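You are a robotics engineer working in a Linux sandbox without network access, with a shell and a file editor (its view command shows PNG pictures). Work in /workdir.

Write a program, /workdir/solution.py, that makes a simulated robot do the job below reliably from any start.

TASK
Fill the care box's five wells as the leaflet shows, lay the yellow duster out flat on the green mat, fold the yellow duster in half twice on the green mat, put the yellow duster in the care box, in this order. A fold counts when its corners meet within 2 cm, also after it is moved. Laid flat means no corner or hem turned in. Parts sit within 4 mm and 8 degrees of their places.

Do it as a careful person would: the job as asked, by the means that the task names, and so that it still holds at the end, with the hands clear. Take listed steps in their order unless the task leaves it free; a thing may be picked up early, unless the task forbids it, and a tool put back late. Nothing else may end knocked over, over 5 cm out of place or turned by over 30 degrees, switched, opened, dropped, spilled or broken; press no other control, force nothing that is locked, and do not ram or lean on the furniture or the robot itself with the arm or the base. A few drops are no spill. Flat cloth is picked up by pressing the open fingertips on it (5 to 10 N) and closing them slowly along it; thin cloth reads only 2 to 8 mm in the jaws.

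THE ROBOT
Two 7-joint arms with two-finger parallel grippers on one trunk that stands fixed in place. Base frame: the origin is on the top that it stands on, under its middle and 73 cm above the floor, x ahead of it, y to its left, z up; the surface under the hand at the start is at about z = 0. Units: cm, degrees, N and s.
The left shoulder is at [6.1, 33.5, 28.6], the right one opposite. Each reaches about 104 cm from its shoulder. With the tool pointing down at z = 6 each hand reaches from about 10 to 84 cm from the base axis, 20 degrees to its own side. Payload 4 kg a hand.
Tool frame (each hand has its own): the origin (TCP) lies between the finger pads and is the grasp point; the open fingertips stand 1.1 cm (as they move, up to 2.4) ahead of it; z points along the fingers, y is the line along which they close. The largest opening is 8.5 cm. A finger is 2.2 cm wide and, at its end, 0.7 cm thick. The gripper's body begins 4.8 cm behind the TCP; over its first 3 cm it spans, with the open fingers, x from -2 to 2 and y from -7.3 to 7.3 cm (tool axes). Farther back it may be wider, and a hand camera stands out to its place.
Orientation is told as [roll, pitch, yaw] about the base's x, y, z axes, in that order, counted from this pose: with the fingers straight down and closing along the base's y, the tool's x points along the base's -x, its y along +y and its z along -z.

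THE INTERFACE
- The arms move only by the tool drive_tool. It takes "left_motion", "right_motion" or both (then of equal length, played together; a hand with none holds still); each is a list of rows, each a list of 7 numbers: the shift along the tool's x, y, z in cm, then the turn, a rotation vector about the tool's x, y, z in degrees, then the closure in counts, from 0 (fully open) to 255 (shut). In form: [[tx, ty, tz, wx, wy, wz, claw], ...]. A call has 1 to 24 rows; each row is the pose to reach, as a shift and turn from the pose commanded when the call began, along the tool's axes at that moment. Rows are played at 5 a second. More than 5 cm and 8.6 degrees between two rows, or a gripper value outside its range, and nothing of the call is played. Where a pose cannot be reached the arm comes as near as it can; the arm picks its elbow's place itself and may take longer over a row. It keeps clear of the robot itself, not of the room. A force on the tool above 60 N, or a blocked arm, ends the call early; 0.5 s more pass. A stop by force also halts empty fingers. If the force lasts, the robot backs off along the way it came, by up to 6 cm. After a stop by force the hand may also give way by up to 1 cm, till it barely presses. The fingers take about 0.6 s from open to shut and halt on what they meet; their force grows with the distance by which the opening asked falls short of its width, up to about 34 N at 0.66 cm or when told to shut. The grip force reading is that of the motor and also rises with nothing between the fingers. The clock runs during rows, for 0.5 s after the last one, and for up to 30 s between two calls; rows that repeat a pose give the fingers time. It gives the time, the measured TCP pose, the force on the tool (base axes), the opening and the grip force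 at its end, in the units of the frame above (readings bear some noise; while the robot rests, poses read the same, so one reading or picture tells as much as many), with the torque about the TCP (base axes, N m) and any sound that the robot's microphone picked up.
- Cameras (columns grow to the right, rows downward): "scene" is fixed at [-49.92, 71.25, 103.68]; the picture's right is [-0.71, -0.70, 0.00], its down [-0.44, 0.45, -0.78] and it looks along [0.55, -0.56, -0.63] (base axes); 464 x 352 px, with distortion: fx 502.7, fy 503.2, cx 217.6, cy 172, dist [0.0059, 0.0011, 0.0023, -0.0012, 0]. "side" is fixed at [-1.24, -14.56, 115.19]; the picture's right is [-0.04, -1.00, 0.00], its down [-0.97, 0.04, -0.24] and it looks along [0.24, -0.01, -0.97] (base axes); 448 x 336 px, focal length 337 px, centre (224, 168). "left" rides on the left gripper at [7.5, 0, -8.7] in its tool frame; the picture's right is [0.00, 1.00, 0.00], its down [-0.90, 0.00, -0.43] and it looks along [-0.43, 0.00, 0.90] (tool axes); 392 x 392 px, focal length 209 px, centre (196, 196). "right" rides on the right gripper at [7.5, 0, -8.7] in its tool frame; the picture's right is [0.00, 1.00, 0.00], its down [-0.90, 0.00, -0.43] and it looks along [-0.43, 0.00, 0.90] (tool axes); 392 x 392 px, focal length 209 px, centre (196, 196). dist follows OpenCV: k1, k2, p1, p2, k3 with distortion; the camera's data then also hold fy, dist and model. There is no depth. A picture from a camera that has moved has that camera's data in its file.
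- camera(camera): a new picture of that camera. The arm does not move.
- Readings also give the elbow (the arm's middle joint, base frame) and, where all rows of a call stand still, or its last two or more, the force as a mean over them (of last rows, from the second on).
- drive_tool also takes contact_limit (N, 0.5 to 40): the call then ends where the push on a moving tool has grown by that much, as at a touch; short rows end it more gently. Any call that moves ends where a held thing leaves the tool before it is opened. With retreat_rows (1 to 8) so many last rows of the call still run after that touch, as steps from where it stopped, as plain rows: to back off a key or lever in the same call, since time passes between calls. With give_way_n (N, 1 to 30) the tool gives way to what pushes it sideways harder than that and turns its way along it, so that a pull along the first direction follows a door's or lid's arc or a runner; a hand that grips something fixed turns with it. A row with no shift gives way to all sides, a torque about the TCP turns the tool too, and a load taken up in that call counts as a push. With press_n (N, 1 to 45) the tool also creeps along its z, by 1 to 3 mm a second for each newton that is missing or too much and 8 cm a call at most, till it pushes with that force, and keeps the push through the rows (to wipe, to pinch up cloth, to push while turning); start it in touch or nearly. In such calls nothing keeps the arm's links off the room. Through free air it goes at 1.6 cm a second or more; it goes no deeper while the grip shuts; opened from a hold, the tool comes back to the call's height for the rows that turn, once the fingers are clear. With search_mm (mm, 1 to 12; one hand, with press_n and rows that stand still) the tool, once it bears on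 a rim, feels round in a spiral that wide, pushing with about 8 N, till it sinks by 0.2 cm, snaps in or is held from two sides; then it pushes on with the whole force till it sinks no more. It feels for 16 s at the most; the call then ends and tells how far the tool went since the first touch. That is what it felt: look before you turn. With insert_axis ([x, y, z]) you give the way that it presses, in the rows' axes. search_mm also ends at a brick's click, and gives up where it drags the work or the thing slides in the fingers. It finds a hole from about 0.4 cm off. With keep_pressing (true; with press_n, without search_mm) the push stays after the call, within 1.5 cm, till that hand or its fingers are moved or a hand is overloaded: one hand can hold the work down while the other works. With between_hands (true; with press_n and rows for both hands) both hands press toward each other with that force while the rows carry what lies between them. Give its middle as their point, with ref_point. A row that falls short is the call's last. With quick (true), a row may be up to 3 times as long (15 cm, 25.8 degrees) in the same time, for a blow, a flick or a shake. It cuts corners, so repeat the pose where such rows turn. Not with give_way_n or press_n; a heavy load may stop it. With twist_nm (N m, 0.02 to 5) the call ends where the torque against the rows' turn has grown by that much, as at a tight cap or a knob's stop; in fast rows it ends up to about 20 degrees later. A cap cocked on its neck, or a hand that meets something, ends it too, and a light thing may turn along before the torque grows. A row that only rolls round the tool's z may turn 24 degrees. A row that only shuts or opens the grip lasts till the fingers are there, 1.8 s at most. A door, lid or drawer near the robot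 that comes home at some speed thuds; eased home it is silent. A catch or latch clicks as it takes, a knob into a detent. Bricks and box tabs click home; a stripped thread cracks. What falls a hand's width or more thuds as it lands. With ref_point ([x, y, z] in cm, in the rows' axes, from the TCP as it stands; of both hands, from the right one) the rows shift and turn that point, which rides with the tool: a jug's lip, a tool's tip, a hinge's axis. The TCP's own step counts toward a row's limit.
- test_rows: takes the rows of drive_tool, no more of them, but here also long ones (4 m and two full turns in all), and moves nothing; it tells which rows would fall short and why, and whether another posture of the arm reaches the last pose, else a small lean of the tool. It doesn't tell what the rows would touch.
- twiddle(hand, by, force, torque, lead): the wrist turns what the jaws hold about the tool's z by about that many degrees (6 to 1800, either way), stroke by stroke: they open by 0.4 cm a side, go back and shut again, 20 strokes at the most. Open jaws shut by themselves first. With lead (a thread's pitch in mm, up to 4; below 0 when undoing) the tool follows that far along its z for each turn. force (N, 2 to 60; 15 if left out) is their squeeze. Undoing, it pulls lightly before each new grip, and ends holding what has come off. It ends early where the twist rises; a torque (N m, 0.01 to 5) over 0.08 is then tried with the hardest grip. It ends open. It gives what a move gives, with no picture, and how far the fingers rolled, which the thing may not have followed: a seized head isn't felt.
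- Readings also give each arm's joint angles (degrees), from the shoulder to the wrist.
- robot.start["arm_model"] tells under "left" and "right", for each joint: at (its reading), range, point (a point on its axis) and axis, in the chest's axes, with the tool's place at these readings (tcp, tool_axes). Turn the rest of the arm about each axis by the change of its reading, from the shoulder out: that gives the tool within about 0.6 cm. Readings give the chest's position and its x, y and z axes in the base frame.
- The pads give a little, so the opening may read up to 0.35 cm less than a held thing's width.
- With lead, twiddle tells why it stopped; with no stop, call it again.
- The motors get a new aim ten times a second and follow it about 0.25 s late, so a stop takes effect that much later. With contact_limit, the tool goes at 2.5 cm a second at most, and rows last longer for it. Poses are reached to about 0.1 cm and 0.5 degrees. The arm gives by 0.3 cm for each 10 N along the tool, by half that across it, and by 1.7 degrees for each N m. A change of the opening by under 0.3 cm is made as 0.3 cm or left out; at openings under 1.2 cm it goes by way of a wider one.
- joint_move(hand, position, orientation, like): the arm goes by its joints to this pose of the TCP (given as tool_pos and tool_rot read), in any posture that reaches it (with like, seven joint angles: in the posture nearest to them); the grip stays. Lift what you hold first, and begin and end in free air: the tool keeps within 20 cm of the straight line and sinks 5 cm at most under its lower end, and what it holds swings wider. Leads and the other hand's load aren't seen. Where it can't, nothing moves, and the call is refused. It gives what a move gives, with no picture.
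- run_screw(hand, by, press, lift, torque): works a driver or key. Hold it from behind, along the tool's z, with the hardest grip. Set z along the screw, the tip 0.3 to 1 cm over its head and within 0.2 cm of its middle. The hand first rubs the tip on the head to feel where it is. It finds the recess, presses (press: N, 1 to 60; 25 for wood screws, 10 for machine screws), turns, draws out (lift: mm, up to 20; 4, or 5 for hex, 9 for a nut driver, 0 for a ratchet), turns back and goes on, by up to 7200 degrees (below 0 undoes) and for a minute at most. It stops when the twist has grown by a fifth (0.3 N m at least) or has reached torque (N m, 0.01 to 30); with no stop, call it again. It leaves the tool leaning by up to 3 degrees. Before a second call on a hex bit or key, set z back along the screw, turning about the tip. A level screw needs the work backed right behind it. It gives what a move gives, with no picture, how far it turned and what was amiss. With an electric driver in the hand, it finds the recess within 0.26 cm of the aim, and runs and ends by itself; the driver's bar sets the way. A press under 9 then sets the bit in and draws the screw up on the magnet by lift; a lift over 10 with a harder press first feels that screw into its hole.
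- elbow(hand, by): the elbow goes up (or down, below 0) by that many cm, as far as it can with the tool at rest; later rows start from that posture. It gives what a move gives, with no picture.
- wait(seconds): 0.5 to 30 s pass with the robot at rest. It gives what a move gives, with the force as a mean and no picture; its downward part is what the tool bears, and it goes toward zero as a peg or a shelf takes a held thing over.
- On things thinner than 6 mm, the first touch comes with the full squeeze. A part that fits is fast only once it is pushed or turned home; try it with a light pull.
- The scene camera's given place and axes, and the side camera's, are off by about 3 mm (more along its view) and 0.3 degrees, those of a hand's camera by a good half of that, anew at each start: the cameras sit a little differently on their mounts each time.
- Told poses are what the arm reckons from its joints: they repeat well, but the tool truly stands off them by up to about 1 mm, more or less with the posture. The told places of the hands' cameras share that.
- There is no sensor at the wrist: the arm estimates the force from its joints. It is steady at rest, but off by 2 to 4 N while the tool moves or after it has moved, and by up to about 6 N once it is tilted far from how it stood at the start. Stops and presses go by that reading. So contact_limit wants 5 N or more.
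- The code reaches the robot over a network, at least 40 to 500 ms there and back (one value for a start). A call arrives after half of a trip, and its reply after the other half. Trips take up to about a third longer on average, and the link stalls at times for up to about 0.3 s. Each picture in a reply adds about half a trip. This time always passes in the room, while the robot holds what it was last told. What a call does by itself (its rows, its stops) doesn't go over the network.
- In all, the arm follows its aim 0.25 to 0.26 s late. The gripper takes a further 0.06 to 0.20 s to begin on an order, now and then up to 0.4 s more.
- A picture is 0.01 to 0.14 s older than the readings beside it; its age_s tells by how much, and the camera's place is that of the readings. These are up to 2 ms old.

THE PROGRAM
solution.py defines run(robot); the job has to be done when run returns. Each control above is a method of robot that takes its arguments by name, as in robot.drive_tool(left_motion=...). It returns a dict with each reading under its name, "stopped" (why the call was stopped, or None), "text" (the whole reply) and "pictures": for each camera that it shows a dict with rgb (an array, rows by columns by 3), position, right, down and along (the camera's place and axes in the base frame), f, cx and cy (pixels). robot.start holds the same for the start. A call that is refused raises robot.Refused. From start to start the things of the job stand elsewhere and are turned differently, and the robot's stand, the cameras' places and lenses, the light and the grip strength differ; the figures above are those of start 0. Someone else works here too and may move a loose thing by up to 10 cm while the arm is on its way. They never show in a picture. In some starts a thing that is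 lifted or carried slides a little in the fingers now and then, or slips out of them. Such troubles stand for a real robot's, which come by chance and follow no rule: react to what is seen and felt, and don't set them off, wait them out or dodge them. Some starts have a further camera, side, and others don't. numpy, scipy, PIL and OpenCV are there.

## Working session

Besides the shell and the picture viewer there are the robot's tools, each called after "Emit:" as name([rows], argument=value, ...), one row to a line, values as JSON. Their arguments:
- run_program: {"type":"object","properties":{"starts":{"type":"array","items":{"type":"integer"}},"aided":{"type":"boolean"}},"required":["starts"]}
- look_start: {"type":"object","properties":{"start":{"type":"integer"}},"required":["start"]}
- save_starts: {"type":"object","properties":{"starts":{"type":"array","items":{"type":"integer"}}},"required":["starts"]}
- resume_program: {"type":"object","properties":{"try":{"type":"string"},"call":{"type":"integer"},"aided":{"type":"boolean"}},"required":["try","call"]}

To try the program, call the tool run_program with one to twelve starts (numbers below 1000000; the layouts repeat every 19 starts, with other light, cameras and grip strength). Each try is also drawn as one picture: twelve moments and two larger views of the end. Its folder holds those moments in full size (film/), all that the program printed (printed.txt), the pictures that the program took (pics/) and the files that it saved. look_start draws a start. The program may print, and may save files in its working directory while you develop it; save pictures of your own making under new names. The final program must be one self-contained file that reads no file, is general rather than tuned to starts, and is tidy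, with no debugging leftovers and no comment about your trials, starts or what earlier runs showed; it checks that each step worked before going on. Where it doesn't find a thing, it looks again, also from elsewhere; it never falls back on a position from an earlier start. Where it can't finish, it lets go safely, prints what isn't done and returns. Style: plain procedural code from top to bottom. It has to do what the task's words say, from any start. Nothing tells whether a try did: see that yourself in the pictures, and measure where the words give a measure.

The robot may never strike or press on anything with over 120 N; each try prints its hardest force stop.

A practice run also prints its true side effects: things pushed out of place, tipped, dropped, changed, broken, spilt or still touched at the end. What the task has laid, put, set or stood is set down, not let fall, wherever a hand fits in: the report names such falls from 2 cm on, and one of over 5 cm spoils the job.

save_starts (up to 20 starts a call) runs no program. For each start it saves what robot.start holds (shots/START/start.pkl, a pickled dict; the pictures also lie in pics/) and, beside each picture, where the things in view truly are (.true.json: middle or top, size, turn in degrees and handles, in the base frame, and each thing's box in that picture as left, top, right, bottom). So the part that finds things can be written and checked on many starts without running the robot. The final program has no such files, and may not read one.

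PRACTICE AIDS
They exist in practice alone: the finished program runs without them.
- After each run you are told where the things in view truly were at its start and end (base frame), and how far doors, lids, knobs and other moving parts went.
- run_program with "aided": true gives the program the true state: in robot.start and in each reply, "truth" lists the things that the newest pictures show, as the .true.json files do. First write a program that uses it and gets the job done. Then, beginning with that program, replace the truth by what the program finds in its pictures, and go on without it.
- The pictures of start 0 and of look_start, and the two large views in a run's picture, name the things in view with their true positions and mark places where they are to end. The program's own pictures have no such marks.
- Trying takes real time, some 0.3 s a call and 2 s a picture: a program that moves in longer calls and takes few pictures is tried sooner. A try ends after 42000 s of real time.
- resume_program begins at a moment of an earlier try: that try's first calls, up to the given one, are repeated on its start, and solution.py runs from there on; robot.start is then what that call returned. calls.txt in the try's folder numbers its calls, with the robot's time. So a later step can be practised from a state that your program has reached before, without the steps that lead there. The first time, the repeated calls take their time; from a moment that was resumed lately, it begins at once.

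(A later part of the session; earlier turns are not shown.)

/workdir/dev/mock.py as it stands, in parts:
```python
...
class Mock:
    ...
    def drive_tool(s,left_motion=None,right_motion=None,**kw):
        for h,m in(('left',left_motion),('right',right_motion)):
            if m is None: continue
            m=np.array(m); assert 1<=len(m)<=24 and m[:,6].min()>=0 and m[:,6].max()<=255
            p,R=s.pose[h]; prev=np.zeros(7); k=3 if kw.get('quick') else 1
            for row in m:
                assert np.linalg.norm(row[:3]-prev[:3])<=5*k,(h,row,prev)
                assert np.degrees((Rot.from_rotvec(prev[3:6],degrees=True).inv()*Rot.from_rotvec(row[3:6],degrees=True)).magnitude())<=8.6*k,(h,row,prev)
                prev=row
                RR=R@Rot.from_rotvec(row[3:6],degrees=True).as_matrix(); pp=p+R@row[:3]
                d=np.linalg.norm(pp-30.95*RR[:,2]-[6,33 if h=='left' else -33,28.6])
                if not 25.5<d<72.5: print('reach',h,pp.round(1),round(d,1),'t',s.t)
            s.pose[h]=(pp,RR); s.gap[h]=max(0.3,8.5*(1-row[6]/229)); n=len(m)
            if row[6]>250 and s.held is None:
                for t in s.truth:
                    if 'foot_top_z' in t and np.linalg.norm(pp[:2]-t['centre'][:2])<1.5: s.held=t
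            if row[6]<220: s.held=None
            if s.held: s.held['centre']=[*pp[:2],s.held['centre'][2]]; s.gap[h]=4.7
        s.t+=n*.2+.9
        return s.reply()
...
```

Emit:
run_program(starts=[0,1,3,6,7,9,10,11,13,15,17,18], aided=true)

```text
start 0: the program crashed; ended at 43 s after 17 calls; force stops 0; side effects: none; picture: runs/020_start0/film.png
truly, at the start (base frame, cm): oak oil bottle middle [14.6, -15.5, 5.3], turned 42.0 degrees; beeswax jar middle [5.4, -23.9, 2.4], turned 27.0 degrees; green touch-up pot middle [17.6, -32.7, 2.8], turned -34.0 degrees; blue touch-up pot middle [14.8, -26.2, 2.8], turned -96.0 degrees; cork block middle [22.6, -16.7, 3.5], turned 106.0 degrees; yellow duster middle [39.3, 41.0, 1.8], its own corners [[46.7, 43.2, 0.1], [38.9, 39.1, 1.3], [25.6, 41.4, 0.1], [42.0, 50.7, 0.1]], 30% lying open; green mat top [39.5, 8.5, 0.2], turned -90.0 degrees; care box top [44.1, -28.5, 0.8], turned -90.0 degrees; care leaflet middle [65.4, -34.0, 13.3], turned -90.0 degrees; care box middle [41.0, -28.5, 1.8], turned -90.0 degrees
truly, at the end (base frame, cm): oak oil bottle middle [14.6, -15.5, 5.3], turned 42.0 degrees; beeswax jar middle [5.4, -23.9, 2.4], turned 27.0 degrees; green touch-up pot middle [17.6, -32.7, 2.8], turned -34.0 degrees; blue touch-up pot middle [14.8, -26.2, 2.8], turned -96.0 degrees; cork block middle [22.6, -16.7, 3.5], turned 106.0 degrees; yellow duster middle [39.3, 41.0, 1.8], its own corners [[46.7, 43.2, 0.1], [38.9, 39.1, 1.3], [25.6, 41.4, 0.1], [42.0, 50.7, 0.1]], 30% lying open; green mat top [39.5, 8.5, 0.2], turned -90.0 degrees; care box top [44.1, -28.5, 0.8], turned -90.0 degrees; care box middle [41.0, -28.5, 1.8], turned -90.0 degrees; red supply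 lead middle [21.6, -66.9, 0.3]; care leaflet middle [65.4, -34.0, 13.3], turned -90.0 degrees; red supply plug middle [23.6, -76.2, 0.6], turned -102.0 degrees; red supply lead middle [30.3, -79.4, 0.3]; red supply plug middle [19.4, -76.2, 0.6], turned -82.0 degrees
Traceback (most recent call last):
  File "solution.py", line 469, in run
    fill(name, index)
    ~~~~^^^^^^^^^^^^^
  File "solution.py", line 419, in fill
    travel({hand: raised(plan['take'], top)}, 14)
    ~~~~~~^^^^^^^^^^^^^^^^^^^^^^^^^^^^^^^^^^^^^^^
  File "solution.py", line 221, in travel
    return move(ways)
  File "solution.py", line 167, in move
    return play({hand: path + path[-1:] * hold for hand, path in paths.items()}, **options)
  File "solution.py", line 133, in play
    reply = S['last'] = S['robot'].drive_tool(**{h + '_motion': rows_for(h, part[h]) for h in part}, **options)
                        ~~~~~~~~~~~~~~~~~~~~~^^^^^^^^^^^^^^^^^^^^^^^^^^^^^^^^^^^^^^^^^^^^^^^^^^^^^^^^^^^^^^^^^^
Refused: row 1 steps farther than a row can; nothing moved

start 1: the program ran to its end; ended at 175 s after 70 calls; force stops 0; side effects: none; picture: runs/020_start1/film.png
truly, at the start (base frame, cm): oak oil bottle middle [6.6, -23.9, 5.3], turned -45.0 degrees; beeswax jar middle [13.6, -23.2, 2.4], turned -16.0 degrees; green touch-up pot middle [10.3, -12.3, 2.8], turned -127.0 degrees; blue touch-up pot middle [21.2, -28.5, 2.8], turned -79.0 degrees; cork block middle [22.1, -17.3, 3.5], turned -139.0 degrees; yellow duster middle [32.5, 42.0, 1.8], its own corners [[41.5, 45.8, 0.1], [32.3, 39.0, 0.1], [19.2, 40.4, 0.1], [35.4, 51.7, 0.1]], 33% lying open; green mat top [39.5, 13.5, 0.2], turned -90.0 degrees; care box top [44.1, -23.5, 0.8], turned -90.0 degrees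; care box middle [41.0, -23.5, 1.8], turned -90.0 degrees; care leaflet middle [65.4, -29.0, 13.3], turned -90.0 degrees
truly, at the end (base frame, cm): oak oil bottle middle [15.5, -31.5, 1.8], turned 39.0 degrees; beeswax jar middle [30.2, -19.9, 3.2], turned -58.0 degrees; green touch-up pot middle [30.0, -24.9, 3.6], turned -116.0 degrees; blue touch-up pot middle [22.0, -33.1, 1.7], turned 54.0 degrees; cork block middle [28.9, -33.6, 4.7], turned -93.0 degrees; yellow duster middle [32.5, 42.0, 1.8], its own corners [[41.5, 45.8, 0.1], [32.3, 39.0, 0.1], [19.2, 40.4, 0.1], [35.4, 51.7, 0.1]], 33% lying open; green mat top [39.5, 13.5, 0.2], turned -90.0 degrees; care box top [43.4, -24.4, 0.8], turned -92.0 degrees; care box middle [40.3, -24.3, 1.8], turned -92.0 degrees; care leaflet middle [65.5, -29.0, 13.3], turned -90.0 degrees; red supply lead middle [21.5, -61.9, 0.3]

start 3: the program ran to its end; ended at 199 s after 76 calls; force stops 0; side effects: none; picture: runs/020_start3/film.png
truly, at the start (base frame, cm): oak oil bottle middle [14.6, -27.8, 5.3], turned -8.0 degrees; beeswax jar middle [27.3, -42.5, 2.4], turned 67.0 degrees; green touch-up pot middle [13.8, 6.9, 2.8], turned -33.0 degrees; blue touch-up pot middle [17.2, -8.5, 2.8], turned 113.0 degrees; cork block middle [16.9, -20.5, 3.5], turned -62.0 degrees; yellow duster middle [32.2, 60.8, 1.7], its own corners [[40.7, 66.2, 0.1], [33.2, 57.6, 0.2], [18.7, 56.3, 0.1], [33.5, 67.2, -4.9]], 30% lying open; green mat top [39.5, 23.5, 0.2], turned -90.0 degrees; care box top [44.1, -13.5, 0.8], turned -90.0 degrees; care box middle [41.0, -13.5, 1.8], turned -90.0 degrees; care leaflet middle [65.4, -19.0, 13.3], turned -90.0 degrees
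truly, at the end (base frame, cm): oak oil bottle middle [31.0, -4.3, 6.1], turned -99.0 degrees; beeswax jar middle [30.8, -9.2, 3.2], turned 124.0 degrees; green touch-up pot middle [31.3, -13.8, 4.7], turned -46.0 degrees; blue touch-up pot middle [30.7, -19.1, 3.6], turned 143.0 degrees; cork block middle [30.6, -23.2, 4.3], turned -91.0 degrees; yellow duster middle [32.2, 60.8, 1.7], its own corners [[40.7, 66.2, 0.1], [33.2, 57.6, 0.2], [18.7, 56.3, 0.1], [33.5, 67.2, -4.9]], 30% lying open; green mat top [39.5, 23.5, 0.2], turned -90.0 degrees; care box top [44.0, -13.7, 0.8], turned -92.0 degrees; care box middle [40.9, -13.6, 1.8], turned -92.0 degrees; care leaflet middle [65.4, -19.0, 13.3], turned -90.0 degrees; red supply lead middle [21.5, -51.9, 0.3]

start 6: the program crashed; ended at 128 s after 46 calls; force stops 0; side effects: care sage is still touched; picture: runs/020_start6/film.png
truly, at the start (base frame, cm): oak oil bottle middle [22.8, -27.4, 5.3], turned -136.0 degrees; beeswax jar middle [5.6, -11.6, 2.4], turned 79.0 degrees; green touch-up pot middle [1.1, -20.2, 2.8], turned 138.0 degrees; blue touch-up pot middle [39.3, -42.7, 2.8], turned 47.0 degrees; cork block middle [9.5, 2.5, 3.5], turned -35.0 degrees; yellow duster middle [27.6, 51.5, 1.4], its own corners [[35.0, 56.0, 0.1], [27.0, 50.6, 0.4], [15.2, 47.2, 0.1], [29.0, 56.9, -5.9]], 30% lying open; green mat top [39.5, 13.5, 0.2], turned -90.0 degrees; care box top [44.1, -23.5, 0.8], turned -90.0 degrees; care box middle [41.0, -23.5, 1.8], turned -90.0 degrees; care leaflet middle [65.4, -29.0, 13.3], turned -90.0 degrees
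truly, at the end (base frame, cm): oak oil bottle middle [30.3, -14.4, 6.1], turned -121.0 degrees; beeswax jar middle [30.2, -19.5, 3.2], turned 154.0 degrees; green touch-up pot middle [4.0, -21.5, 17.8], turned 158.0 degrees; blue touch-up pot middle [39.3, -42.7, 2.8], turned 47.0 degrees; cork block middle [9.5, 2.5, 3.5], turned -35.0 degrees; yellow duster middle [27.6, 51.5, 1.4], its own corners [[35.0, 56.0, 0.1], [27.0, 50.6, 0.4], [15.2, 47.2, 0.1], [29.0, 56.9, -5.9]], 30% lying open; green mat top [39.5, 13.5, 0.2], turned -90.0 degrees; care box top [43.4, -23.6, 0.8], turned -90.0 degrees; red supply lead middle [21.5, -61.9, 0.3]; care box middle [40.3, -23.6, 1.8], turned -90.0 degrees; red supply plug middle [23.6, -71.2, 0.6], turned -102.0 degrees; red supply lead middle [30.3, -74.4, 0.3]; care leaflet middle [65.4, -29.0, 13.3], turned -90.0 degrees; red supply plug middle [19.4, -71.2, 0.6], turned -82.0 degrees
Traceback (most recent call last):
  File "solution.py", line 469, in run
    fill(name, index)
    ~~~~^^^^^^^^^^^^^
  File "solution.py", line 431, in fill
    move({hand: [raised(plan['take'], z)] + route(hand, raised(plan['take'], z), raised(plan['put'], z)) + [raised(plan['put'], above)]}, step=3.5, hold=1)
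    ~~~~^^^^^^^^^^^^^^^^^^^^^^^^^^^^^^^^^^^^^^^^^^^^^^^^^^^^^^^^^^^^^^^^^^^^^^^^^^^^^^^^^^^^^^^^^^^^^^^^^^^^^^^^^^^^^^^^^^^^^^^^^^^^^^^^^^^^^^^^^^^^^^^^^^^
  File "solution.py", line 167, in move
    return play({hand: path + path[-1:] * hold for hand, path in paths.items()}, **options)
  File "solution.py", line 133, in play
    reply = S['last'] = S['robot'].drive_tool(**{h + '_motion': rows_for(h, part[h]) for h in part}, **options)
                        ~~~~~~~~~~~~~~~~~~~~~^^^^^^^^^^^^^^^^^^^^^^^^^^^^^^^^^^^^^^^^^^^^^^^^^^^^^^^^^^^^^^^^^^
Refused: row 1 steps farther than a row can; nothing moved

start 7: the program ran to its end; ended at 168 s after 76 calls; force stops 0; side effects: none; picture: runs/020_start7/film.png
truly, at the start (base frame, cm): oak oil bottle middle [13.2, -15.5, 5.3], turned -144.0 degrees; beeswax jar middle [20.5, -39.7, 2.4], turned -94.0 degrees; green touch-up pot middle [22.1, -25.7, 2.8], turned -173.0 degrees; blue touch-up pot middle [19.7, -11.7, 2.8], turned 8.0 degrees; cork block middle [36.1, -39.4, 3.5], turned -93.0 degrees; yellow duster middle [33.1, 50.7, 1.7], its own corners [[40.7, 51.5, 0.1], [32.2, 49.3, 1.0], [19.3, 51.5, 0.1], [38.0, 54.9, 1.2]], 27% lying open; green mat top [39.5, 13.5, 0.2], turned -90.0 degrees; care box top [44.1, -23.5, 0.8], turned -90.0 degrees; care box middle [41.0, -23.5, 1.8], turned -90.0 degrees; care leaflet middle [65.4, -29.0, 13.3], turned -90.0 degrees
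truly, at the end (base frame, cm): oak oil bottle middle [30.6, -14.0, 6.1], turned -147.0 degrees; beeswax jar middle [30.7, -19.1, 3.2], turned -15.0 degrees; green touch-up pot middle [30.6, -23.8, 4.8], turned 170.0 degrees; blue touch-up pot middle [30.6, -29.0, 3.6], turned 35.0 degrees; cork block middle [30.5, -33.1, 4.3], turned -90.0 degrees; yellow duster middle [33.1, 50.7, 1.7], its own corners [[40.7, 51.5, 0.1], [32.2, 49.3, 1.0], [19.3, 51.5, 0.1], [38.0, 54.9, 1.2]], 27% lying open; green mat top [39.5, 13.5, 0.2], turned -90.0 degrees; care box top [43.8, -23.4, 0.8], turned -91.0 degrees; care box middle [40.7, -23.4, 1.8], turned -91.0 degrees; care leaflet middle [65.4, -29.0, 13.3], turned -90.0 degrees; red supply lead middle [21.5, -61.9, 0.3]

start 9: the program ran to its end; ended at 201 s after 78 calls; force stops 0; side effects: none; picture: runs/020_start9/film.png
truly, at the start (base frame, cm): oak oil bottle middle [6.3, -22.3, 5.3], turned -80.0 degrees; beeswax jar middle [11.0, -4.2, 2.4], turned -41.0 degrees; green touch-up pot middle [10.7, 20.4, 2.8], turned -115.0 degrees; blue touch-up pot middle [14.9, -25.3, 2.8], turned 19.0 degrees; cork block middle [10.5, 5.3, 3.5], turned -165.0 degrees; yellow duster middle [27.6, 65.2, 1.4], its own corners [[35.3, 69.5, 0.1], [26.4, 64.6, 0.1], [16.4, 64.1, 0.1], [29.7, 72.5, -4.5]], 32% lying open; green mat top [34.5, 28.5, 0.2], turned -90.0 degrees; care box top [39.1, -8.5, 0.8], turned -90.0 degrees; care box middle [36.0, -8.5, 1.8], turned -90.0 degrees; care leaflet middle [60.4, -14.0, 13.3], turned -90.0 degrees
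truly, at the end (base frame, cm): oak oil bottle middle [26.0, 0.6, 6.1], turned 101.0 degrees; beeswax jar middle [25.8, -4.6, 3.2], turned -23.0 degrees; green touch-up pot middle [24.9, -10.7, 5.8], turned -39.0 degrees; blue touch-up pot middle [25.7, -14.3, 3.6], turned -71.0 degrees; cork block middle [25.6, -18.4, 4.3], turned 89.0 degrees; yellow duster middle [27.6, 65.2, 1.4], its own corners [[35.3, 69.5, 0.1], [26.4, 64.6, 0.1], [16.4, 64.1, 0.1], [29.7, 72.5, -4.5]], 32% lying open; green mat top [34.5, 28.5, 0.2], turned -90.0 degrees; care box top [38.9, -8.8, 0.8], turned -91.0 degrees; care box middle [35.8, -8.7, 1.8], turned -91.0 degrees; care leaflet middle [60.4, -14.0, 13.3], turned -90.0 degrees; red supply lead middle [16.5, -46.9, 0.3]

start 10: the program ran to its end; ended at 219 s after 82 calls; force stops 0; side effects: none; picture: runs/020_start10/film.png
truly, at the start (base frame, cm): oak oil bottle middle [21.7, -25.6, 5.3], turned 153.0 degrees; beeswax jar middle [1.4, 11.4, 2.4], turned 41.0 degrees; green touch-up pot middle [10.1, 10.2, 2.8], turned 60.0 degrees; blue touch-up pot middle [6.2, -9.4, 2.8], turned -155.0 degrees; cork block middle [17.7, 5.9, 3.5], turned 155.0 degrees; yellow duster middle [37.9, 67.2, 1.8], its own corners [[43.8, 71.5, 0.1], [37.8, 66.5, 0.3], [25.7, 63.7, 0.1], [36.2, 77.9, -0.3]], 31% lying open; green mat top [39.5, 33.5, 0.2], turned -90.0 degrees; care box top [44.1, -3.5, 0.8], turned -90.0 degrees; care box middle [41.0, -3.5, 1.8], turned -90.0 degrees; care leaflet middle [65.4, -9.0, 13.3], turned -90.0 degrees
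truly, at the end (base frame, cm): oak oil bottle middle [30.3, 5.6, 6.1], turned 170.0 degrees; beeswax jar middle [30.0, 0.1, 3.2], turned -36.0 degrees; green touch-up pot middle [29.3, -4.9, 4.3], turned 20.0 degrees; blue touch-up pot middle [29.2, -9.5, 4.3], turned -97.0 degrees; cork block middle [30.8, -12.8, 6.5], turned 90.0 degrees; yellow duster middle [37.9, 67.2, 1.8], its own corners [[43.8, 71.5, 0.1], [37.8, 66.5, 0.3], [25.7, 63.7, 0.1], [36.2, 77.9, -0.3]], 31% lying open; green mat top [39.5, 33.5, 0.2], turned -90.0 degrees; care box top [43.2, -4.0, 0.8], turned -91.0 degrees; care box middle [40.1, -3.9, 1.8], turned -91.0 degrees; care leaflet middle [65.4, -9.0, 13.3], turned -90.0 degrees; red supply lead middle [21.5, -41.9, 0.3]

start 11: the program ran to its end; ended at 168 s after 73 calls; force stops 0; side effects: none; picture: runs/020_start11/film.png
truly, at the start (base frame, cm): oak oil bottle middle [16.0, -5.3, 5.3], turned 88.0 degrees; beeswax jar middle [9.0, -7.3, 2.4], turned 81.0 degrees; green touch-up pot middle [15.5, -23.0, 2.8], turned 50.0 degrees; blue touch-up pot middle [4.2, 10.0, 2.8], turned -114.0 degrees; cork block middle [7.8, -17.2, 3.5], turned 1.0 degrees; yellow duster middle [21.0, 59.2, 1.7], its own corners [[29.1, 60.4, 0.1], [20.1, 58.9, 0.1], [8.2, 60.8, 0.1], [24.6, 69.7, 0.1]], 31% lying open; green mat top [34.5, 28.5, 0.2], turned -90.0 degrees; care box top [39.1, -8.5, 0.8], turned -90.0 degrees; care box middle [36.0, -8.5, 1.8], turned -90.0 degrees; care leaflet middle [60.4, -14.0, 13.3], turned -90.0 degrees
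truly, at the end (base frame, cm): oak oil bottle middle [25.2, 0.5, 6.1], turned 87.0 degrees; beeswax jar middle [25.2, -4.5, 3.2], turned 80.0 degrees; green touch-up pot middle [25.0, -9.3, 4.8], turned -29.0 degrees; blue touch-up pot middle [17.0, 8.7, 1.9], turned 143.0 degrees; cork block middle [23.8, -18.4, 4.7], turned -93.0 degrees; yellow duster middle [21.0, 59.2, 1.7], its own corners [[29.1, 60.4, 0.1], [20.1, 58.9, 0.1], [8.2, 60.8, 0.1], [24.6, 69.7, 0.1]], 31% lying open; green mat top [34.5, 28.5, 0.2], turned -90.0 degrees; care box top [38.2, -9.1, 0.8], turned -92.0 degrees; care box middle [35.1, -8.9, 1.8], turned -92.0 degrees; care leaflet middle [60.4, -14.0, 13.3], turned -90.0 degrees; red supply lead middle [16.5, -46.9, 0.3]

start 13: the program crashed; ended at 139 s after 56 calls; force stops 0; side effects: none; picture: runs/020_start13/film.png
truly, at the start (base frame, cm): oak oil bottle middle [35.3, -44.0, 5.3], turned -168.0 degrees; beeswax jar middle [4.9, -15.7, 2.4], turned -130.0 degrees; green touch-up pot middle [17.3, -11.8, 2.8], turned 87.0 degrees; blue touch-up pot middle [0.1, -23.7, 2.8], turned 130.0 degrees; cork block middle [17.7, -23.7, 3.5], turned 18.0 degrees; yellow duster middle [29.3, 51.0, 1.7], its own corners [[36.3, 57.5, 0.1], [29.7, 48.1, 0.1], [17.6, 46.9, 0.1], [28.9, 61.1, 0.1]], 31% lying open; green mat top [34.5, 18.5, 0.2], turned -90.0 degrees; care box top [39.1, -18.5, 0.8], turned -90.0 degrees; care leaflet middle [60.4, -24.0, 13.3], turned -90.0 degrees; care box middle [36.0, -18.5, 1.8], turned -90.0 degrees
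truly, at the end (base frame, cm): oak oil bottle middle [25.3, -9.0, 6.1], turned -77.0 degrees; beeswax jar middle [25.3, -14.2, 3.2], turned -6.0 degrees; green touch-up pot middle [25.5, -19.6, 3.6], turned -169.0 degrees; blue touch-up pot middle [0.1, -23.7, 2.8], turned 130.0 degrees; cork block middle [17.7, -23.7, 3.5], turned 18.0 degrees; yellow duster middle [29.3, 51.0, 1.7], its own corners [[36.3, 57.5, 0.1], [29.7, 48.1, 0.1], [17.6, 46.9, 0.1], [28.9, 61.1, 0.1]], 31% lying open; green mat top [34.5, 18.5, 0.2], turned -90.0 degrees; care box top [38.6, -18.5, 0.8], turned -91.0 degrees; care box middle [35.5, -18.5, 1.8], turned -91.0 degrees; red supply lead middle [16.5, -56.9, 0.3]; red supply lead middle [25.2, -69.4, 0.3]; red supply plug middle [18.6, -66.2, 0.6], turned -102.0 degrees; care leaflet middle [60.4, -24.0, 13.3], turned -90.0 degrees; red supply plug middle [14.4, -66.2, 0.6], turned -82.0 degrees; red supply plug middle [27.3, -78.7, 0.6], turned -102.0 degrees; red supply plug middle [23.1, -78.7, 0.6], turned -82.0 degrees
Traceback (most recent call last):
  File "solution.py", line 469, in run
    fill(name, index)
    ~~~~^^^^^^^^^^^^^
  File "solution.py", line 431, in fill
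    move({hand: [raised(plan['take'], z)] + route(hand, raised(plan['take'], z), raised(plan['put'], z)) + [raised(plan['put'], above)]}, step=3.5, hold=1)
    ~~~~^^^^^^^^^^^^^^^^^^^^^^^^^^^^^^^^^^^^^^^^^^^^^^^^^^^^^^^^^^^^^^^^^^^^^^^^^^^^^^^^^^^^^^^^^^^^^^^^^^^^^^^^^^^^^^^^^^^^^^^^^^^^^^^^^^^^^^^^^^^^^^^^^^^
  File "solution.py", line 167, in move
    return play({hand: path + path[-1:] * hold for hand, path in paths.items()}, **options)
  File "solution.py", line 133, in play
    reply = S['last'] = S['robot'].drive_tool(**{h + '_motion': rows_for(h, part[h]) for h in part}, **options)
                        ~~~~~~~~~~~~~~~~~~~~~^^^^^^^^^^^^^^^^^^^^^^^^^^^^^^^^^^^^^^^^^^^^^^^^^^^^^^^^^^^^^^^^^^
Refused: row 1 steps farther than a row can; nothing moved

start 15: the program ran to its end; ended at 131 s after 69 calls; force stops 0; side effects: none; picture: runs/020_start15/film.png
truly, at the start (base frame, cm): oak oil bottle middle [33.7, -38.8, 5.3], turned 158.0 degrees; beeswax jar middle [20.3, -3.8, 2.4], turned 140.0 degrees; green touch-up pot middle [13.4, 12.3, 2.8], turned 133.0 degrees; blue touch-up pot middle [19.9, -28.2, 2.8], turned -1.0 degrees; cork block middle [6.0, 7.6, 3.5], turned 9.0 degrees; yellow duster middle [28.3, 57.9, 1.7], its own corners [[37.9, 57.7, 0.1], [27.7, 54.1, 0.5], [15.9, 63.0, 0.1], [36.1, 65.1, 0.1]], 33% lying open; green mat top [39.5, 23.5, 0.2], turned -90.0 degrees; care box top [44.1, -13.5, 0.8], turned -90.0 degrees; care box middle [41.0, -13.5, 1.8], turned -90.0 degrees; care leaflet middle [65.4, -19.0, 13.3], turned -90.0 degrees
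truly, at the end (base frame, cm): oak oil bottle middle [31.0, -3.9, 6.1], turned -111.0 degrees; beeswax jar middle [30.8, -9.1, 3.2], turned 95.0 degrees; green touch-up pot middle [18.3, 12.5, 1.9], turned 95.0 degrees; blue touch-up pot middle [26.8, -29.7, 1.7], turned 66.0 degrees; cork block middle [31.0, -23.1, 4.3], turned -90.0 degrees; yellow duster middle [28.3, 57.9, 1.7], its own corners [[37.9, 57.7, 0.1], [27.7, 54.1, 0.5], [15.9, 63.0, 0.1], [36.1, 65.1, 0.1]], 33% lying open; green mat top [39.5, 23.5, 0.2], turned -90.0 degrees; care box top [44.1, -13.2, 0.8], turned -90.0 degrees; care box middle [41.0, -13.2, 1.8], turned -90.0 degrees; care leaflet middle [65.4, -19.0, 13.3], turned -90.0 degrees; red supply lead middle [21.5, -51.9, 0.3]

start 17: the program crashed; ended at 100 s after 47 calls; force stops 0; side effects: none; picture: runs/020_start17/film.png
truly, at the start (base frame, cm): oak oil bottle middle [7.0, -8.1, 5.3], turned 6.0 degrees; beeswax jar middle [22.0, -36.8, 2.4], turned -178.0 degrees; green touch-up pot middle [0.6, -24.5, 2.8], turned -6.0 degrees; blue touch-up pot middle [11.0, 6.1, 2.8], turned 116.0 degrees; cork block middle [18.5, -16.0, 3.5], turned -6.0 degrees; yellow duster middle [31.4, 52.7, 1.6], its own corners [[38.8, 55.0, 0.1], [31.0, 49.7, 0.1], [16.8, 51.7, 0.1], [34.5, 62.8, -0.2]], 31% lying open; green mat top [39.5, 18.5, 0.2], turned -90.0 degrees; care box top [44.1, -18.5, 0.8], turned -90.0 degrees; care box middle [41.0, -18.5, 1.8], turned -90.0 degrees; care leaflet middle [65.4, -24.0, 13.3], turned -90.0 degrees
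truly, at the end (base frame, cm): oak oil bottle middle [31.2, -8.9, 6.1], turned 22.0 degrees; beeswax jar middle [31.3, -13.9, 3.2], turned -118.0 degrees; green touch-up pot middle [0.6, -24.5, 2.8], turned -6.0 degrees; blue touch-up pot middle [11.0, 6.1, 2.8], turned 116.0 degrees; cork block middle [18.5, -16.0, 3.5], turned -6.0 degrees; yellow duster middle [31.4, 52.7, 1.6], its own corners [[38.8, 55.0, 0.1], [31.0, 49.7, 0.1], [16.8, 51.7, 0.1], [34.5, 62.8, -0.2]], 31% lying open; green mat top [39.5, 18.5, 0.2], turned -90.0 degrees; care box top [44.3, -18.4, 0.8], turned -92.0 degrees; care box middle [41.2, -18.3, 1.8], turned -92.0 degrees; red supply lead middle [21.5, -56.9, 0.3]; red supply plug middle [23.6, -66.2, 0.6], turned -102.0 degrees; red supply lead middle [30.2, -69.4, 0.3]; red supply plug middle [19.4, -66.2, 0.6], turned -82.0 degrees; red supply plug middle [32.3, -78.7, 0.6], turned -102.0 degrees; care leaflet middle [65.4, -24.0, 13.3], turned -90.0 degrees; red supply plug middle [28.1, -78.7, 0.6], turned -82.0 degrees
Traceback (most recent call last):
  File "solution.py", line 469, in run
    fill(name, index)
    ~~~~^^^^^^^^^^^^^
  File "solution.py", line 431, in fill
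    move({hand: [raised(plan['take'], z)] + route(hand, raised(plan['take'], z), raised(plan['put'], z)) + [raised(plan['put'], above)]}, step=3.5, hold=1)
    ~~~~^^^^^^^^^^^^^^^^^^^^^^^^^^^^^^^^^^^^^^^^^^^^^^^^^^^^^^^^^^^^^^^^^^^^^^^^^^^^^^^^^^^^^^^^^^^^^^^^^^^^^^^^^^^^^^^^^^^^^^^^^^^^^^^^^^^^^^^^^^^^^^^^^^^
  File "solution.py", line 167, in move
    return play({hand: path + path[-1:] * hold for hand, path in paths.items()}, **options)
  File "solution.py", line 133, in play
    reply = S['last'] = S['robot'].drive_tool(**{h + '_motion': rows_for(h, part[h]) for h in part}, **options)
                        ~~~~~~~~~~~~~~~~~~~~~^^^^^^^^^^^^^^^^^^^^^^^^^^^^^^^^^^^^^^^^^^^^^^^^^^^^^^^^^^^^^^^^^^
Refused: row 1 steps farther than a row can; nothing moved

start 18: the program ran to its end; ended at 166 s after 73 calls; force stops 0; side effects: none; picture: runs/020_start18/film.png
truly, at the start (base frame, cm): oak oil bottle middle [32.1, -41.7, 5.3], turned 61.0 degrees; beeswax jar middle [10.3, -9.4, 2.4], turned 162.0 degrees; green touch-up pot middle [6.7, 12.7, 2.8], turned 60.0 degrees; blue touch-up pot middle [7.3, -23.7, 2.8], turned -172.0 degrees; cork block middle [17.3, -22.6, 3.5], turned -180.0 degrees; yellow duster middle [30.6, 48.8, 1.8], its own corners [[39.3, 51.4, 0.1], [29.5, 47.0, 0.1], [17.3, 49.3, 0.1], [35.0, 56.7, 0.1]], 31% lying open; green mat top [34.5, 18.5, 0.2], turned -90.0 degrees; care box top [39.1, -18.5, 0.8], turned -90.0 degrees; care leaflet middle [60.4, -24.0, 13.3], turned -90.0 degrees; care box middle [36.0, -18.5, 1.8], turned -90.0 degrees
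truly, at the end (base frame, cm): oak oil bottle middle [26.1, -9.1, 6.1], turned 136.0 degrees; beeswax jar middle [26.1, -14.6, 3.2], turned -121.0 degrees; green touch-up pot middle [26.1, -19.6, 3.6], turned 44.0 degrees; blue touch-up pot middle [26.0, -24.2, 3.6], turned 172.0 degrees; cork block middle [26.1, -28.1, 4.3], turned 90.0 degrees; yellow duster middle [30.6, 48.8, 1.8], its own corners [[39.3, 51.4, 0.1], [29.5, 47.0, 0.1], [17.3, 49.3, 0.1], [35.0, 56.7, 0.1]], 31% lying open; green mat top [34.5, 18.5, 0.2], turned -90.0 degrees; care box top [39.4, -18.5, 0.8], turned -90.0 degrees; care box middle [36.3, -18.5, 1.8], turned -90.0 degrees; care leaflet middle [60.4, -24.0, 13.3], turned -90.0 degrees; red supply lead middle [16.5, -56.9, 0.3]
```

```bash
cd /workdir; cut -c1-330 runs/020_start1/log.txt | sed -e "s/'size': \[[^]]*\], //; s/, 'box': \[[^]]*\]//; s/'foot_top_z'/ft/" | grep -v -E "over left|over right" | head -60
```

```text
[  4.4|  11|4] leaflet right [52.47, -37.54, 21.55] F [-0.3, 0.2, 1.4] gap 8.53 gf 0.1 q [-34  21 -36 105  17  44 171]
[ 38.2|  86|16] PLAN jar left cost 13.6 tilt -10 width 4.8 [ 13.6  -23.2    5.46] 30 [ 30.85 -19.55   6.26] -15
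[ 41.7|  94|18] TEST ['stopped', 'text', 'every row is in reach', 'truth', 'pictures'] every row is in reach
[ 51.0| 117|22] gripped left [13.66, -23.26, 5.51] F [-1.1, 1.1, -1.5] gap 4.81 gf 21.8 q [  76   48   -2   83  -11   46 -100]
[ 51.0| 117|22] {'name': 'beeswax jar', 'centre': [13.7, -23.2, 2.4], 'yaw': -16.0, 'tilt': 0, ft: [0.0, 4.8]}
[ 53.9| 127|23] above z 14.5 left [30.93, -19.61, 8.83] F [-2.1, 2.5, -0.3] gap 4.81 gf 21.7 q [ 56  54 -10  64   1  70 -48]
[ 53.9| 129|24] {'name': 'beeswax jar', 'centre': [30.9, -19.6, 5.7], 'yaw': -61.0, 'tilt': 0, ft: [3.3, 8.1]} [ 30.85 -19.55   0.8 ]
[ 73.6| 200|26] in err [-0.07  0.1   0.  ] left [30.7, -20.14, 5.99] F [4.0, 2.6, 6.0] gap 4.81 gf 22.0 q [ 57  56  -9  65   0  65 -51]
[ 73.6| 200|26] ['the left tool went since the first touch: [-0.14, -0.6, -0.32]'] want [ 30.85 -19.55   6.26]
[ 73.6| 200|26] {'name': 'beeswax jar', 'centre': [30.7, -20.1, 3.2], 'yaw': -58.0, 'tilt': 0, ft: [0.8, 5.6]}
[ 76.0| 209|28] SET {'name': 'beeswax jar', 'centre': [30.7, -20.1, 3.2], 'yaw': -57.0, 'tilt': 0, ft: [0.8, 5.6]} [ 30.85 -19.55   0.8 ]
[ 76.0| 210|28] PLAN bottle left cost 36.7 tilt -30 width 3.6 [  6.6  -23.9    7.04] 75 [ 30.85 -14.3    7.84] -120
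[ 76.0| 212|29] TEST ['stopped', 'text', 'every row is in reach', 'truth', 'pictures'] every row is in reach
[ 82.0| 224|32] SHORT left [  6.6  -23.9    7.04] [  5.98 -23.59   6.83] [  73.   41.  -16.  111.  -39.    2. -118.] None []
[ 83.9| 229|33] gripped left [6.01, -23.59, 6.83] F [-1.9, 2.0, -0.8] gap 3.43 gf 21.7 q [  73   41  -16  111  -39    2 -118]
[ 83.9| 229|33] {'name': 'oak oil bottle', 'centre': [5.9, -23.8, 5.3], 'yaw': -49.0, 'tilt': 0, ft: [0.0, 10.6]}
[ 86.5| 240|34] SHORT left [ 26.14 -16.67  19.04] [ 12.68 -22.53  18.95] [  84.   29.    4.   93.   -8.   42. -104.] stopped in row 10 (left hand): the held thing left the tool; the commanded pose is now the measured one ['heard: thud', 'stopped in row 10 (left hand): the held thing left the tool; the commanded pose is now the m
[ 86.5| 240|34] above z 19.0 left [12.68, -22.53, 18.95] F [-0.1, 2.2, 0.4] gap 0.0 gf 18.1 q [  84   29    4   93   -8   42 -104]
[ 86.5| 242|35] {'name': 'oak oil bottle', 'centre': [16.7, -30.6, 1.8], 'yaw': 39.0, 'tilt': 90, ft: [-0.3, 3.9]} [ 30.85 -14.3    0.8 ]
[ 86.5| 242|35] LOST
[ 86.5| 244|36] PLAN green pot left cost 9.9 tilt 0 width 3.4 [ 10.3 -12.3   5.6] -75 [ 30.85 -24.78   6.4 ] -60
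[ 86.5| 246|37] TEST ['stopped', 'text', 'every row is in reach', 'truth', 'pictures'] every row is in reach
[ 93.8| 263|41] gripped left [10.31, -12.3, 5.61] F [-1.6, 3.3, 0.1] gap 3.35 gf 21.9 q [ 72  40 -18 103  18  39 -26]
[ 93.8| 263|41] {'name': 'green touch-up pot', 'centre': [10.3, -12.3, 2.8], 'yaw': -127.0, 'tilt': 0, ft: [0.0, 5.6]}
[ 97.2| 275|42] above z 14.6 left [30.89, -24.77, 8.84] F [-0.9, 3.0, -0.3] gap 3.35 gf 22.2 q [ 60  56 -15  59  13  66 -14]
[ 97.2| 277|43] {'name': 'green touch-up pot', 'centre': [30.9, -24.8, 5.8], 'yaw': -115.0, 'tilt': 1, ft: [3.0, 8.7]} [ 30.85 -24.78   0.8 ]
[117.0| 358|45] in err [-0.16 -0.18  0.  ] left [30.04, -24.87, 6.61] F [2.1, -3.7, 6.6] gap 3.35 gf 21.7 q [ 61  56 -14  63  13  62 -15]
[117.0| 358|45] ['the left tool went since the first touch: [-0.67, 0.12, 0.01]'] want [ 30.85 -24.78   6.4 ]
[117.0| 358|45] {'name': 'green touch-up pot', 'centre': [30.0, -24.9, 3.6], 'yaw': -115.0, 'tilt': 1, ft: [0.8, 6.4]}
[119.4| 365|46] SHORT left [ 30.04 -24.87  16.61] [ 30.03 -24.55  15.96] [ 61.  51. -15.  56.  12.  74. -14.] None []
[119.4| 366|47] SET {'name': 'green touch-up pot', 'centre': [30.0, -24.9, 3.6], 'yaw': -116.0, 'tilt': 0, ft: [0.8, 6.4]} [ 30.85 -24.78   0.8 ]
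[119.4| 367|47] PLAN blue pot right cost 33.0 tilt -30 width 3.4 [ 22.1  -33.1    5.24] 0 [ 30.85 -29.35   6.64] -60
[125.7| 382|49] TEST ['stopped', 'text', 'every row is in reach', 'truth', 'pictures'] every row is in reach
[131.6| 396|53] SHORT right [ 22.1  -33.1    5.24] [ 22.22 -33.     5.92] [  8.  35.  12. 132.  -7.  44.  10.] None []
[131.6| 396|53] gripped right [22.22, -33.0, 5.92] F [2.0, -2.0, 21.7] gap 0.0 gf 12.1 q [  8  35  12 132  -7  44  10]
[131.6| 396|53] {'name': 'blue touch-up pot', 'centre': [22.0, -33.1, 1.7], 'yaw': 54.0, 'tilt': 90, ft: [-0.7, 4.0]}
[132.8| 399|54] SHORT right [ 30.85 -29.35   9.14] [ 22.13 -33.1   11.87] [ 10.  25.  13. 129.  -5.  57.   7.] stopped in row 3 (right hand): the held thing left the tool; the commanded pose is now the measured one ['stopped in row 3 (right hand): the held thing left the tool; the commanded pose is now the measured one']
[132.8| 399|54] above z 14.2 right [22.13, -33.1, 11.87] F [0.5, -0.8, -0.7] gap 0.0 gf 18.3 q [ 10  25  13 129  -5  57   7]
[132.8| 401|55] {'name': 'blue touch-up pot', 'centre': [22.0, -33.1, 1.7], 'yaw': 54.0, 'tilt': 90, ft: [-0.7, 4.0]} [ 30.85 -29.35   0.8 ]
[132.8| 401|55] LOST
[132.8| 402|56] PLAN cork left cost 19.3 tilt 20 width 4.5 [ 22.1  -17.3    7.23] -139 [ 30.85 -33.55   8.03] -90
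[136.0| 408|58] TEST ['stopped', 'text', 'every row is in reach', 'truth', 'pictures'] every row is in reach
[145.3| 432|62] gripped left [22.37, -17.19, 7.18] F [-1.8, 3.6, -0.6] gap 4.47 gf 21.2 q [ 40  48 -35  94  10  38  68]
[145.3| 432|62] {'name': 'cork block', 'centre': [22.2, -17.4, 3.5], 'yaw': -139.0, 'tilt': 0, ft: [0.0, 7.0]}
[148.2| 442|63] above z 14.7 left [31.07, -33.52, 10.61] F [-0.5, 4.5, 0.9] gap 4.47 gf 22.1 q [ 60  53 -14  65   5  44  21]
[148.2| 443|64] {'name': 'cork block', 'centre': [31.1, -33.8, 6.5], 'yaw': -90.0, 'tilt': 1, ft: [3.0, 10.1]} [ 30.85 -33.55   0.8 ]
[166.5| 505|66] in err [ 0.1  -0.06  0.  ] left [31.1, -34.07, 10.18] F [1.1, 5.1, 7.6] gap 4.52 gf 22.0 q [ 60  54 -14  64   5  43  21]
[166.5| 505|66] ['the left tool went since the first touch: [-0.03, -0.52, -0.43]'] want [ 30.85 -33.55   8.03]
[166.5| 505|66] {'name': 'cork block', 'centre': [31.2, -34.1, 6.6], 'yaw': -90.0, 'tilt': 5, ft: [2.9, 10.2]}
[168.7| 512|67] SHORT left [ 31.1  -34.07  20.18] [ 31.01 -34.05  19.44] [ 60.  49. -14.  56.   4.  57.  21.] None []
[168.7| 513|68] SET {'name': 'cork block', 'centre': [28.9, -33.6, 4.7], 'yaw': -93.0, 'tilt': 49, ft: [0.7, 8.7]} [ 30.85 -33.55   0.8 ]
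```

```bash
cd /workdir; grep -h -E "SHORT|REFUSED|ASKEW|MOVED|LOST|NO PLAN" runs/020_start*/log.txt -H | cut -c10-400 | sed -e "s/\/log.txt//"
```

```text
start0:[ 41.9| 101|16] SHORT left [  5.4  -23.9   13.72] [ 20.26 -26.97  14.1 ] [ 65.  46. -27.  76.  29.  55.  41.] None []
start1:[ 82.0| 224|32] SHORT left [  6.6  -23.9    7.04] [  5.98 -23.59   6.83] [  73.   41.  -16.  111.  -39.    2. -118.] None []
start1:[ 86.5| 240|34] SHORT left [ 26.14 -16.67  19.04] [ 12.68 -22.53  18.95] [  84.   29.    4.   93.   -8.   42. -104.] stopped in row 10 (left hand): the held thing left the tool; the commanded pose is now the measured one ['heard: thud', 'stopped in row 10 (left hand): the held thing left the tool; the commanded pose is now the measured one']
start1:[ 86.5| 242|35] LOST
start1:[119.4| 365|46] SHORT left [ 30.04 -24.87  16.61] [ 30.03 -24.55  15.96] [ 61.  51. -15.  56.  12.  74. -14.] None []
start1:[131.6| 396|53] SHORT right [ 22.1  -33.1    5.24] [ 22.22 -33.     5.92] [  8.  35.  12. 132.  -7.  44.  10.] None []
start1:[132.8| 399|54] SHORT right [ 30.85 -29.35   9.14] [ 22.13 -33.1   11.87] [ 10.  25.  13. 129.  -5.  57.   7.] stopped in row 3 (right hand): the held thing left the tool; the commanded pose is now the measured one ['stopped in row 3 (right hand): the held thing left the tool; the commanded pose is now the measured one']
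start1:[132.8| 401|55] LOST
start1:[168.7| 512|67] SHORT left [ 31.1  -34.07  20.18] [ 31.01 -34.05  19.44] [ 60.  49. -14.  56.   4.  57.  21.] None []
start10:[111.5| 338|43] MOVED green pot (array([10.1, 10.2,  0. ]), 150.0) (array([9.4, 7.2, 0. ]), 150.0)
start10:[114.8| 347|46] MOVED green pot (array([9.4, 7.2, 0. ]), 150.0) (array([8.1, 2.2, 0. ]), 150.0)
start10:[194.4| 588|77] SHORT left [ 30.78 -13.45  10.3 ] [ 30.86 -13.04   9.71] [ 49.  44. -21.  86.  18.  55.  14.] None []
start11:[ 79.8| 238|37] SHORT left [25.85  0.7  10.1 ] [25.93  0.95  7.28] [ 44.  32. -20. 117.  19.  34.  -2.] stopped in row 4 (left hand): it sank and bears again, or is held from two sides; the commanded pose is now the measured one ['the left tool went since the first touch: [-0.16, 0.24, -2.2]', 'stopped in row 4 (left hand): it sank and bears again, or is held from two side
start11:[126.6| 395|57] SHORT right [ 25.85 -14.35   9.06] [16.95  2.   19.16] [ 63.  22.  -9. 104.  -1.  63. -27.] stopped in row 10 (right hand): the held thing left the tool; the commanded pose is now the measured one ['heard: thud', 'stopped in row 10 (right hand): the held thing left the tool; the commanded pose is now the measured one']
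start11:[126.6| 396|58] LOST
start11:[135.1| 416|62] SHORT left [  7.8 -17.2  11.5] [  7.63 -16.81  10.88] [ 82.  39. -10.  91.   8.  52. -95.] None []
start13:[113.8| 344|40] SHORT left [ 17.3 -11.8  10.1] [ 17.04 -11.38   9.6 ] [ 59.  38. -26. 100.  21.  48.  55.] None []
start13:[128.8| 395|47] SHORT left [ 25.64 -19.67   8.9 ] [ 25.33 -19.54   6.38] [ 70.  48.   0.  80.   1.  53. -26.] stopped in row 4 (left hand): it sank and bears again, or is held from two sides; the commanded pose is now the measured one ['the left tool went since the first touch: [-0.42, 0.19, -2.21]', 'stopped in row 4 (left hand): it sank and bears again, or is held from t
start13:[134.9| 414|51] SHORT left [  0.1 -23.7  10.1] [ 17.24 -21.96  15.58] [ 76.  41. -11.  76.  16.  63.   8.] None []
start13:[136.6| 418|53] SHORT left [  0.1  -23.7    5.83] [ 17.28 -21.95  15.56] [ 76.  41. -11.  76.  16.  63.   8.] None []
start13:[139.2| 427|55] SHORT left [  7.16 -24.45  20.83] [ 17.28 -21.95  15.56] [ 76.  41. -11.  76.  16.  63.   8.] None []
start15:[ 43.4| 110|25] SHORT right [30.78 -9.45  8.6 ] [30.93 -9.3   6.2 ] [ 44.  29.   1. 125.  -1.  26. -27.] stopped in row 4 (right hand): it sank and bears again, or is held from two sides; the commanded pose is now the measured one ['the right tool went since the first touch: [0.14, -0.04, -2.17]', 'stopped in row 4 (right hand): it sank and bears again, or is held from two
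start15:[ 83.6| 263|44] SHORT right [ 30.85 -14.78   8.9 ] [16.92  9.78 18.78] [ 66.  26. -14.  97.   7.  58. -11.] stopped in row 6 (right hand): the held thing left the tool; the commanded pose is now the measured one ['heard: thud', 'stopped in row 6 (right hand): the held thing left the tool; the commanded pose is now the measured one']
start15:[ 83.6| 264|45] LOST
start15:[ 97.0| 302|53] SHORT left [ 30.85 -19.35   8.9 ] [ 23.39 -26.13  11.55] [ 67.  52. -14.  62.  12.  67.   0.] stopped in row 5 (left hand): the held thing left the tool; the commanded pose is now the measured one ['stopped in row 5 (left hand): the held thing left the tool; the commanded pose is now the measured one']
start15:[ 97.0| 303|54] LOST
start15:[126.5| 400|65] SHORT right [ 30.95 -23.61  10.46] [ 31.06 -23.1    7.79] [ 21.  26.   5. 128.  -8.  36. -10.] stopped in row 4 (right hand): it sank and bears again, or is held from two sides; the commanded pose is now the measured one ['the right tool went since the first touch: [0.04, 0.46, -2.22]', 'stopped in row 4 (right hand): it sank and bears again, or is held fro
start17:[ 87.2| 249|38] SHORT left [30.85 -9.3  10.1 ] [31.11 -8.87  7.2 ] [ 52.  41. -12.  96.  11.  45.   7.] stopped in row 4 (left hand): it sank and bears again, or is held from two sides; the commanded pose is now the measured one ['the left tool went since the first touch: [-0.12, 0.07, -2.04]', 'stopped in row 4 (left hand): it sank and bears again, or is held from two sid
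start17:[ 95.9| 274|42] SHORT left [  0.6 -24.5  10.1] [ 11.34 -21.8   14.94] [ 72.  41. -33.  87.  41.  58.  62.] None []
start17:[ 97.5| 280|44] SHORT left [  0.6  -24.5    5.83] [ 11.33 -21.8   14.93] [ 72.  41. -33.  87.  41.  58.  62.] None []
start17:[100.1| 288|46] SHORT left [ 17.08 -23.21  20.83] [ 10.07 -22.14  15.63] [ 73.  40. -34.  87.  42.  59.  65.] None []
start18:[ 75.7| 228|35] SHORT right [25.85 -9.3  10.1 ] [25.99 -9.66  7.63] [ 48.  24.  -2. 130.   3.  26.   7.] stopped in row 4 (right hand): it sank and bears again, or is held from two sides; the commanded pose is now the measured one ['the right tool went since the first touch: [0.1, -0.26, -2.2]', 'stopped in row 4 (right hand): it sank and bears again, or is held from two s
start18:[ 98.2| 306|46] SHORT right [ 25.64 -19.67   9.06] [ 26.08 -20.02   6.5 ] [ 38.  26.   4. 134.   1.  30.  10.] stopped in row 4 (right hand): it sank and bears again, or is held from two sides; the commanded pose is now the measured one ['the right tool went since the first touch: [0.48, -0.37, -2.2]', 'stopped in row 4 (right hand): it sank and bears again, or is held fro
start18:[126.7| 404|58] SHORT left [ 25.85 -24.35   9.14] [ 25.87 -24.62   6.55] [ 52.  48. -10.  91. -39.  32. -85.] stopped in row 4 (left hand): it sank and bears again, or is held from two sides; the commanded pose is now the measured one ['the left tool went since the first touch: [0.6, -0.28, -2.21]', 'stopped in row 4 (left hand): it sank and bears again, or is held from tw
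start18:[161.4| 526|70] SHORT left [ 26.16 -28.16  17.77] [ 26.78 -27.9   17.14] [ 64.  54. -20.  48.  16.  80.  11.] None []
start3:[102.8| 335|37] SHORT left [30.85 -4.3  10.33] [30.79 -3.66  7.96] [ 49.  48. -14.  82.  10.  71.  -5.] stopped in row 4 (left hand): it sank and bears again, or is held from two sides; the commanded pose is now the measured one ['the left tool went since the first touch: [-0.08, 0.68, -2.2]', 'stopped in row 4 (left hand): it sank and bears again, or is held from two sides
start3:[169.8| 532|61] SHORT left [ 30.85 -19.35   8.9 ] [ 31.13 -18.7    6.43] [ 57.  51. -13.  75.  11.  56. -27.] stopped in row 4 (left hand): it sank and bears again, or is held from two sides; the commanded pose is now the measured one ['the left tool went since the first touch: [0.2, 0.68, -2.19]', 'stopped in row 4 (left hand): it sank and bears again, or is held from two 
start3:[191.5| 596|72] SHORT left [ 30.95 -23.61  10.3 ] [ 30.68 -22.94   7.77] [ 55.  54. -22.  68.  20.  60.  12.] stopped in row 4 (left hand): it sank and bears again, or is held from two sides; the commanded pose is now the measured one ['the left tool went since the first touch: [-0.27, 0.55, -2.18]', 'stopped in row 4 (left hand): it sank and bears again, or is held from tw
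start6:[ 87.7| 246|27] SHORT left [ 30.27 -19.43  16.16] [ 30.37 -18.96  15.58] [ 62.  43.  -5.  72.   4.  65. -53.] None []
start6:[110.9| 328|37] SHORT left [ 30.85 -14.3   10.1 ] [ 30.4  -14.39   7.48] [ 53.  46. -17.  85.  16.  52.  -0.] stopped in row 4 (left hand): it sank and bears again, or is held from two sides; the commanded pose is now the measured one ['the left tool went since the first touch: [-0.47, -0.02, -2.21]', 'stopped in row 4 (left hand): it sank and bears again, or is held from t
start6:[119.3| 353|41] SHORT left [  1.1 -20.2  10.1] [  7.64 -20.37  14.7 ] [ 64.  47. -47.  80.  36.  68.  78.] None []
start6:[127.0| 374|45] SHORT left [ 25.89 -25.11  20.6 ] [  4.05 -21.42  20.67] [ 67.  46. -50.  73.  34.  77.  89.] None []
start7:[ 58.1| 143|27] SHORT left [ 30.78 -19.45   8.83] [ 30.93 -19.43   6.38] [ 82.  44.  16.  97.   8.  24. -50.] stopped in row 4 (left hand): it sank and bears again, or is held from two sides; the commanded pose is now the measured one ['the left tool went since the first touch: [0.24, 0.05, -2.15]', 'stopped in row 4 (left hand): it sank and bears again, or is held from two
start7:[ 91.3| 265|39] SHORT left [ 30.91 -13.79  17.61] [ 31.37 -13.55  16.97] [56. 37. -8. 81.  5. 63.  9.] None []
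start7:[119.9| 372|50] SHORT left [ 29.99 -24.79  18.67] [ 29.55 -24.7   17.92] [ 66.  49.  -5.  54.   4.  77. -10.] None []
start7:[138.4| 437|60] SHORT left [ 30.85 -29.35   9.06] [ 30.95 -28.93   6.5 ] [ 70.  55.   0.  64.   5.  52. -28.] stopped in row 4 (left hand): it sank and bears again, or is held from two sides; the commanded pose is now the measured one ['the left tool went since the first touch: [0.13, 0.51, -2.2]', 'stopped in row 4 (left hand): it sank and bears again, or is held from two 
start7:[163.2| 512|72] SHORT right [ 30.95 -33.61  10.46] [ 30.49 -33.26   7.97] [  8.  24.  12. 132.  -9.  35.  12.] stopped in row 4 (right hand): it sank and bears again, or is held from two sides; the commanded pose is now the measured one ['the right tool went since the first touch: [-0.48, 0.28, -2.22]', 'stopped in row 4 (right hand): it sank and bears again, or is held fro
start9:[ 97.0| 310|39] SHORT left [25.85  0.7  10.34] [26.19  1.38  7.46] [ 52.  49. -11.  88.   8.  75.  -6.] stopped in row 4 (left hand): it sank and bears again, or is held from two sides; the commanded pose is now the measured one ['the left tool went since the first touch: [0.02, 0.6, -2.21]', 'stopped in row 4 (left hand): it sank and bears again, or is held from two sides;
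start9:[167.6| 529|63] SHORT left [ 25.85 -14.35   9.06] [ 25.94 -13.66   6.59] [ 58.  50. -15.  79.  11.  63. -15.] stopped in row 4 (left hand): it sank and bears again, or is held from two sides; the commanded pose is now the measured one ['the left tool went since the first touch: [0.11, 0.71, -2.2]', 'stopped in row 4 (left hand): it sank and bears again, or is held from two 
start9:[192.5| 603|74] SHORT left [ 25.95 -18.61  10.3 ] [ 25.34 -17.66   7.88] [ 58.  43. -19.  92.  20.  42.   5.] stopped in row 4 (left hand): it sank and bears again, or is held from two sides; the commanded pose is now the measured one ['the left tool went since the first touch: [-0.6, 0.75, -2.51]', 'stopped in row 4 (left hand): it sank and bears again, or is held from two
```

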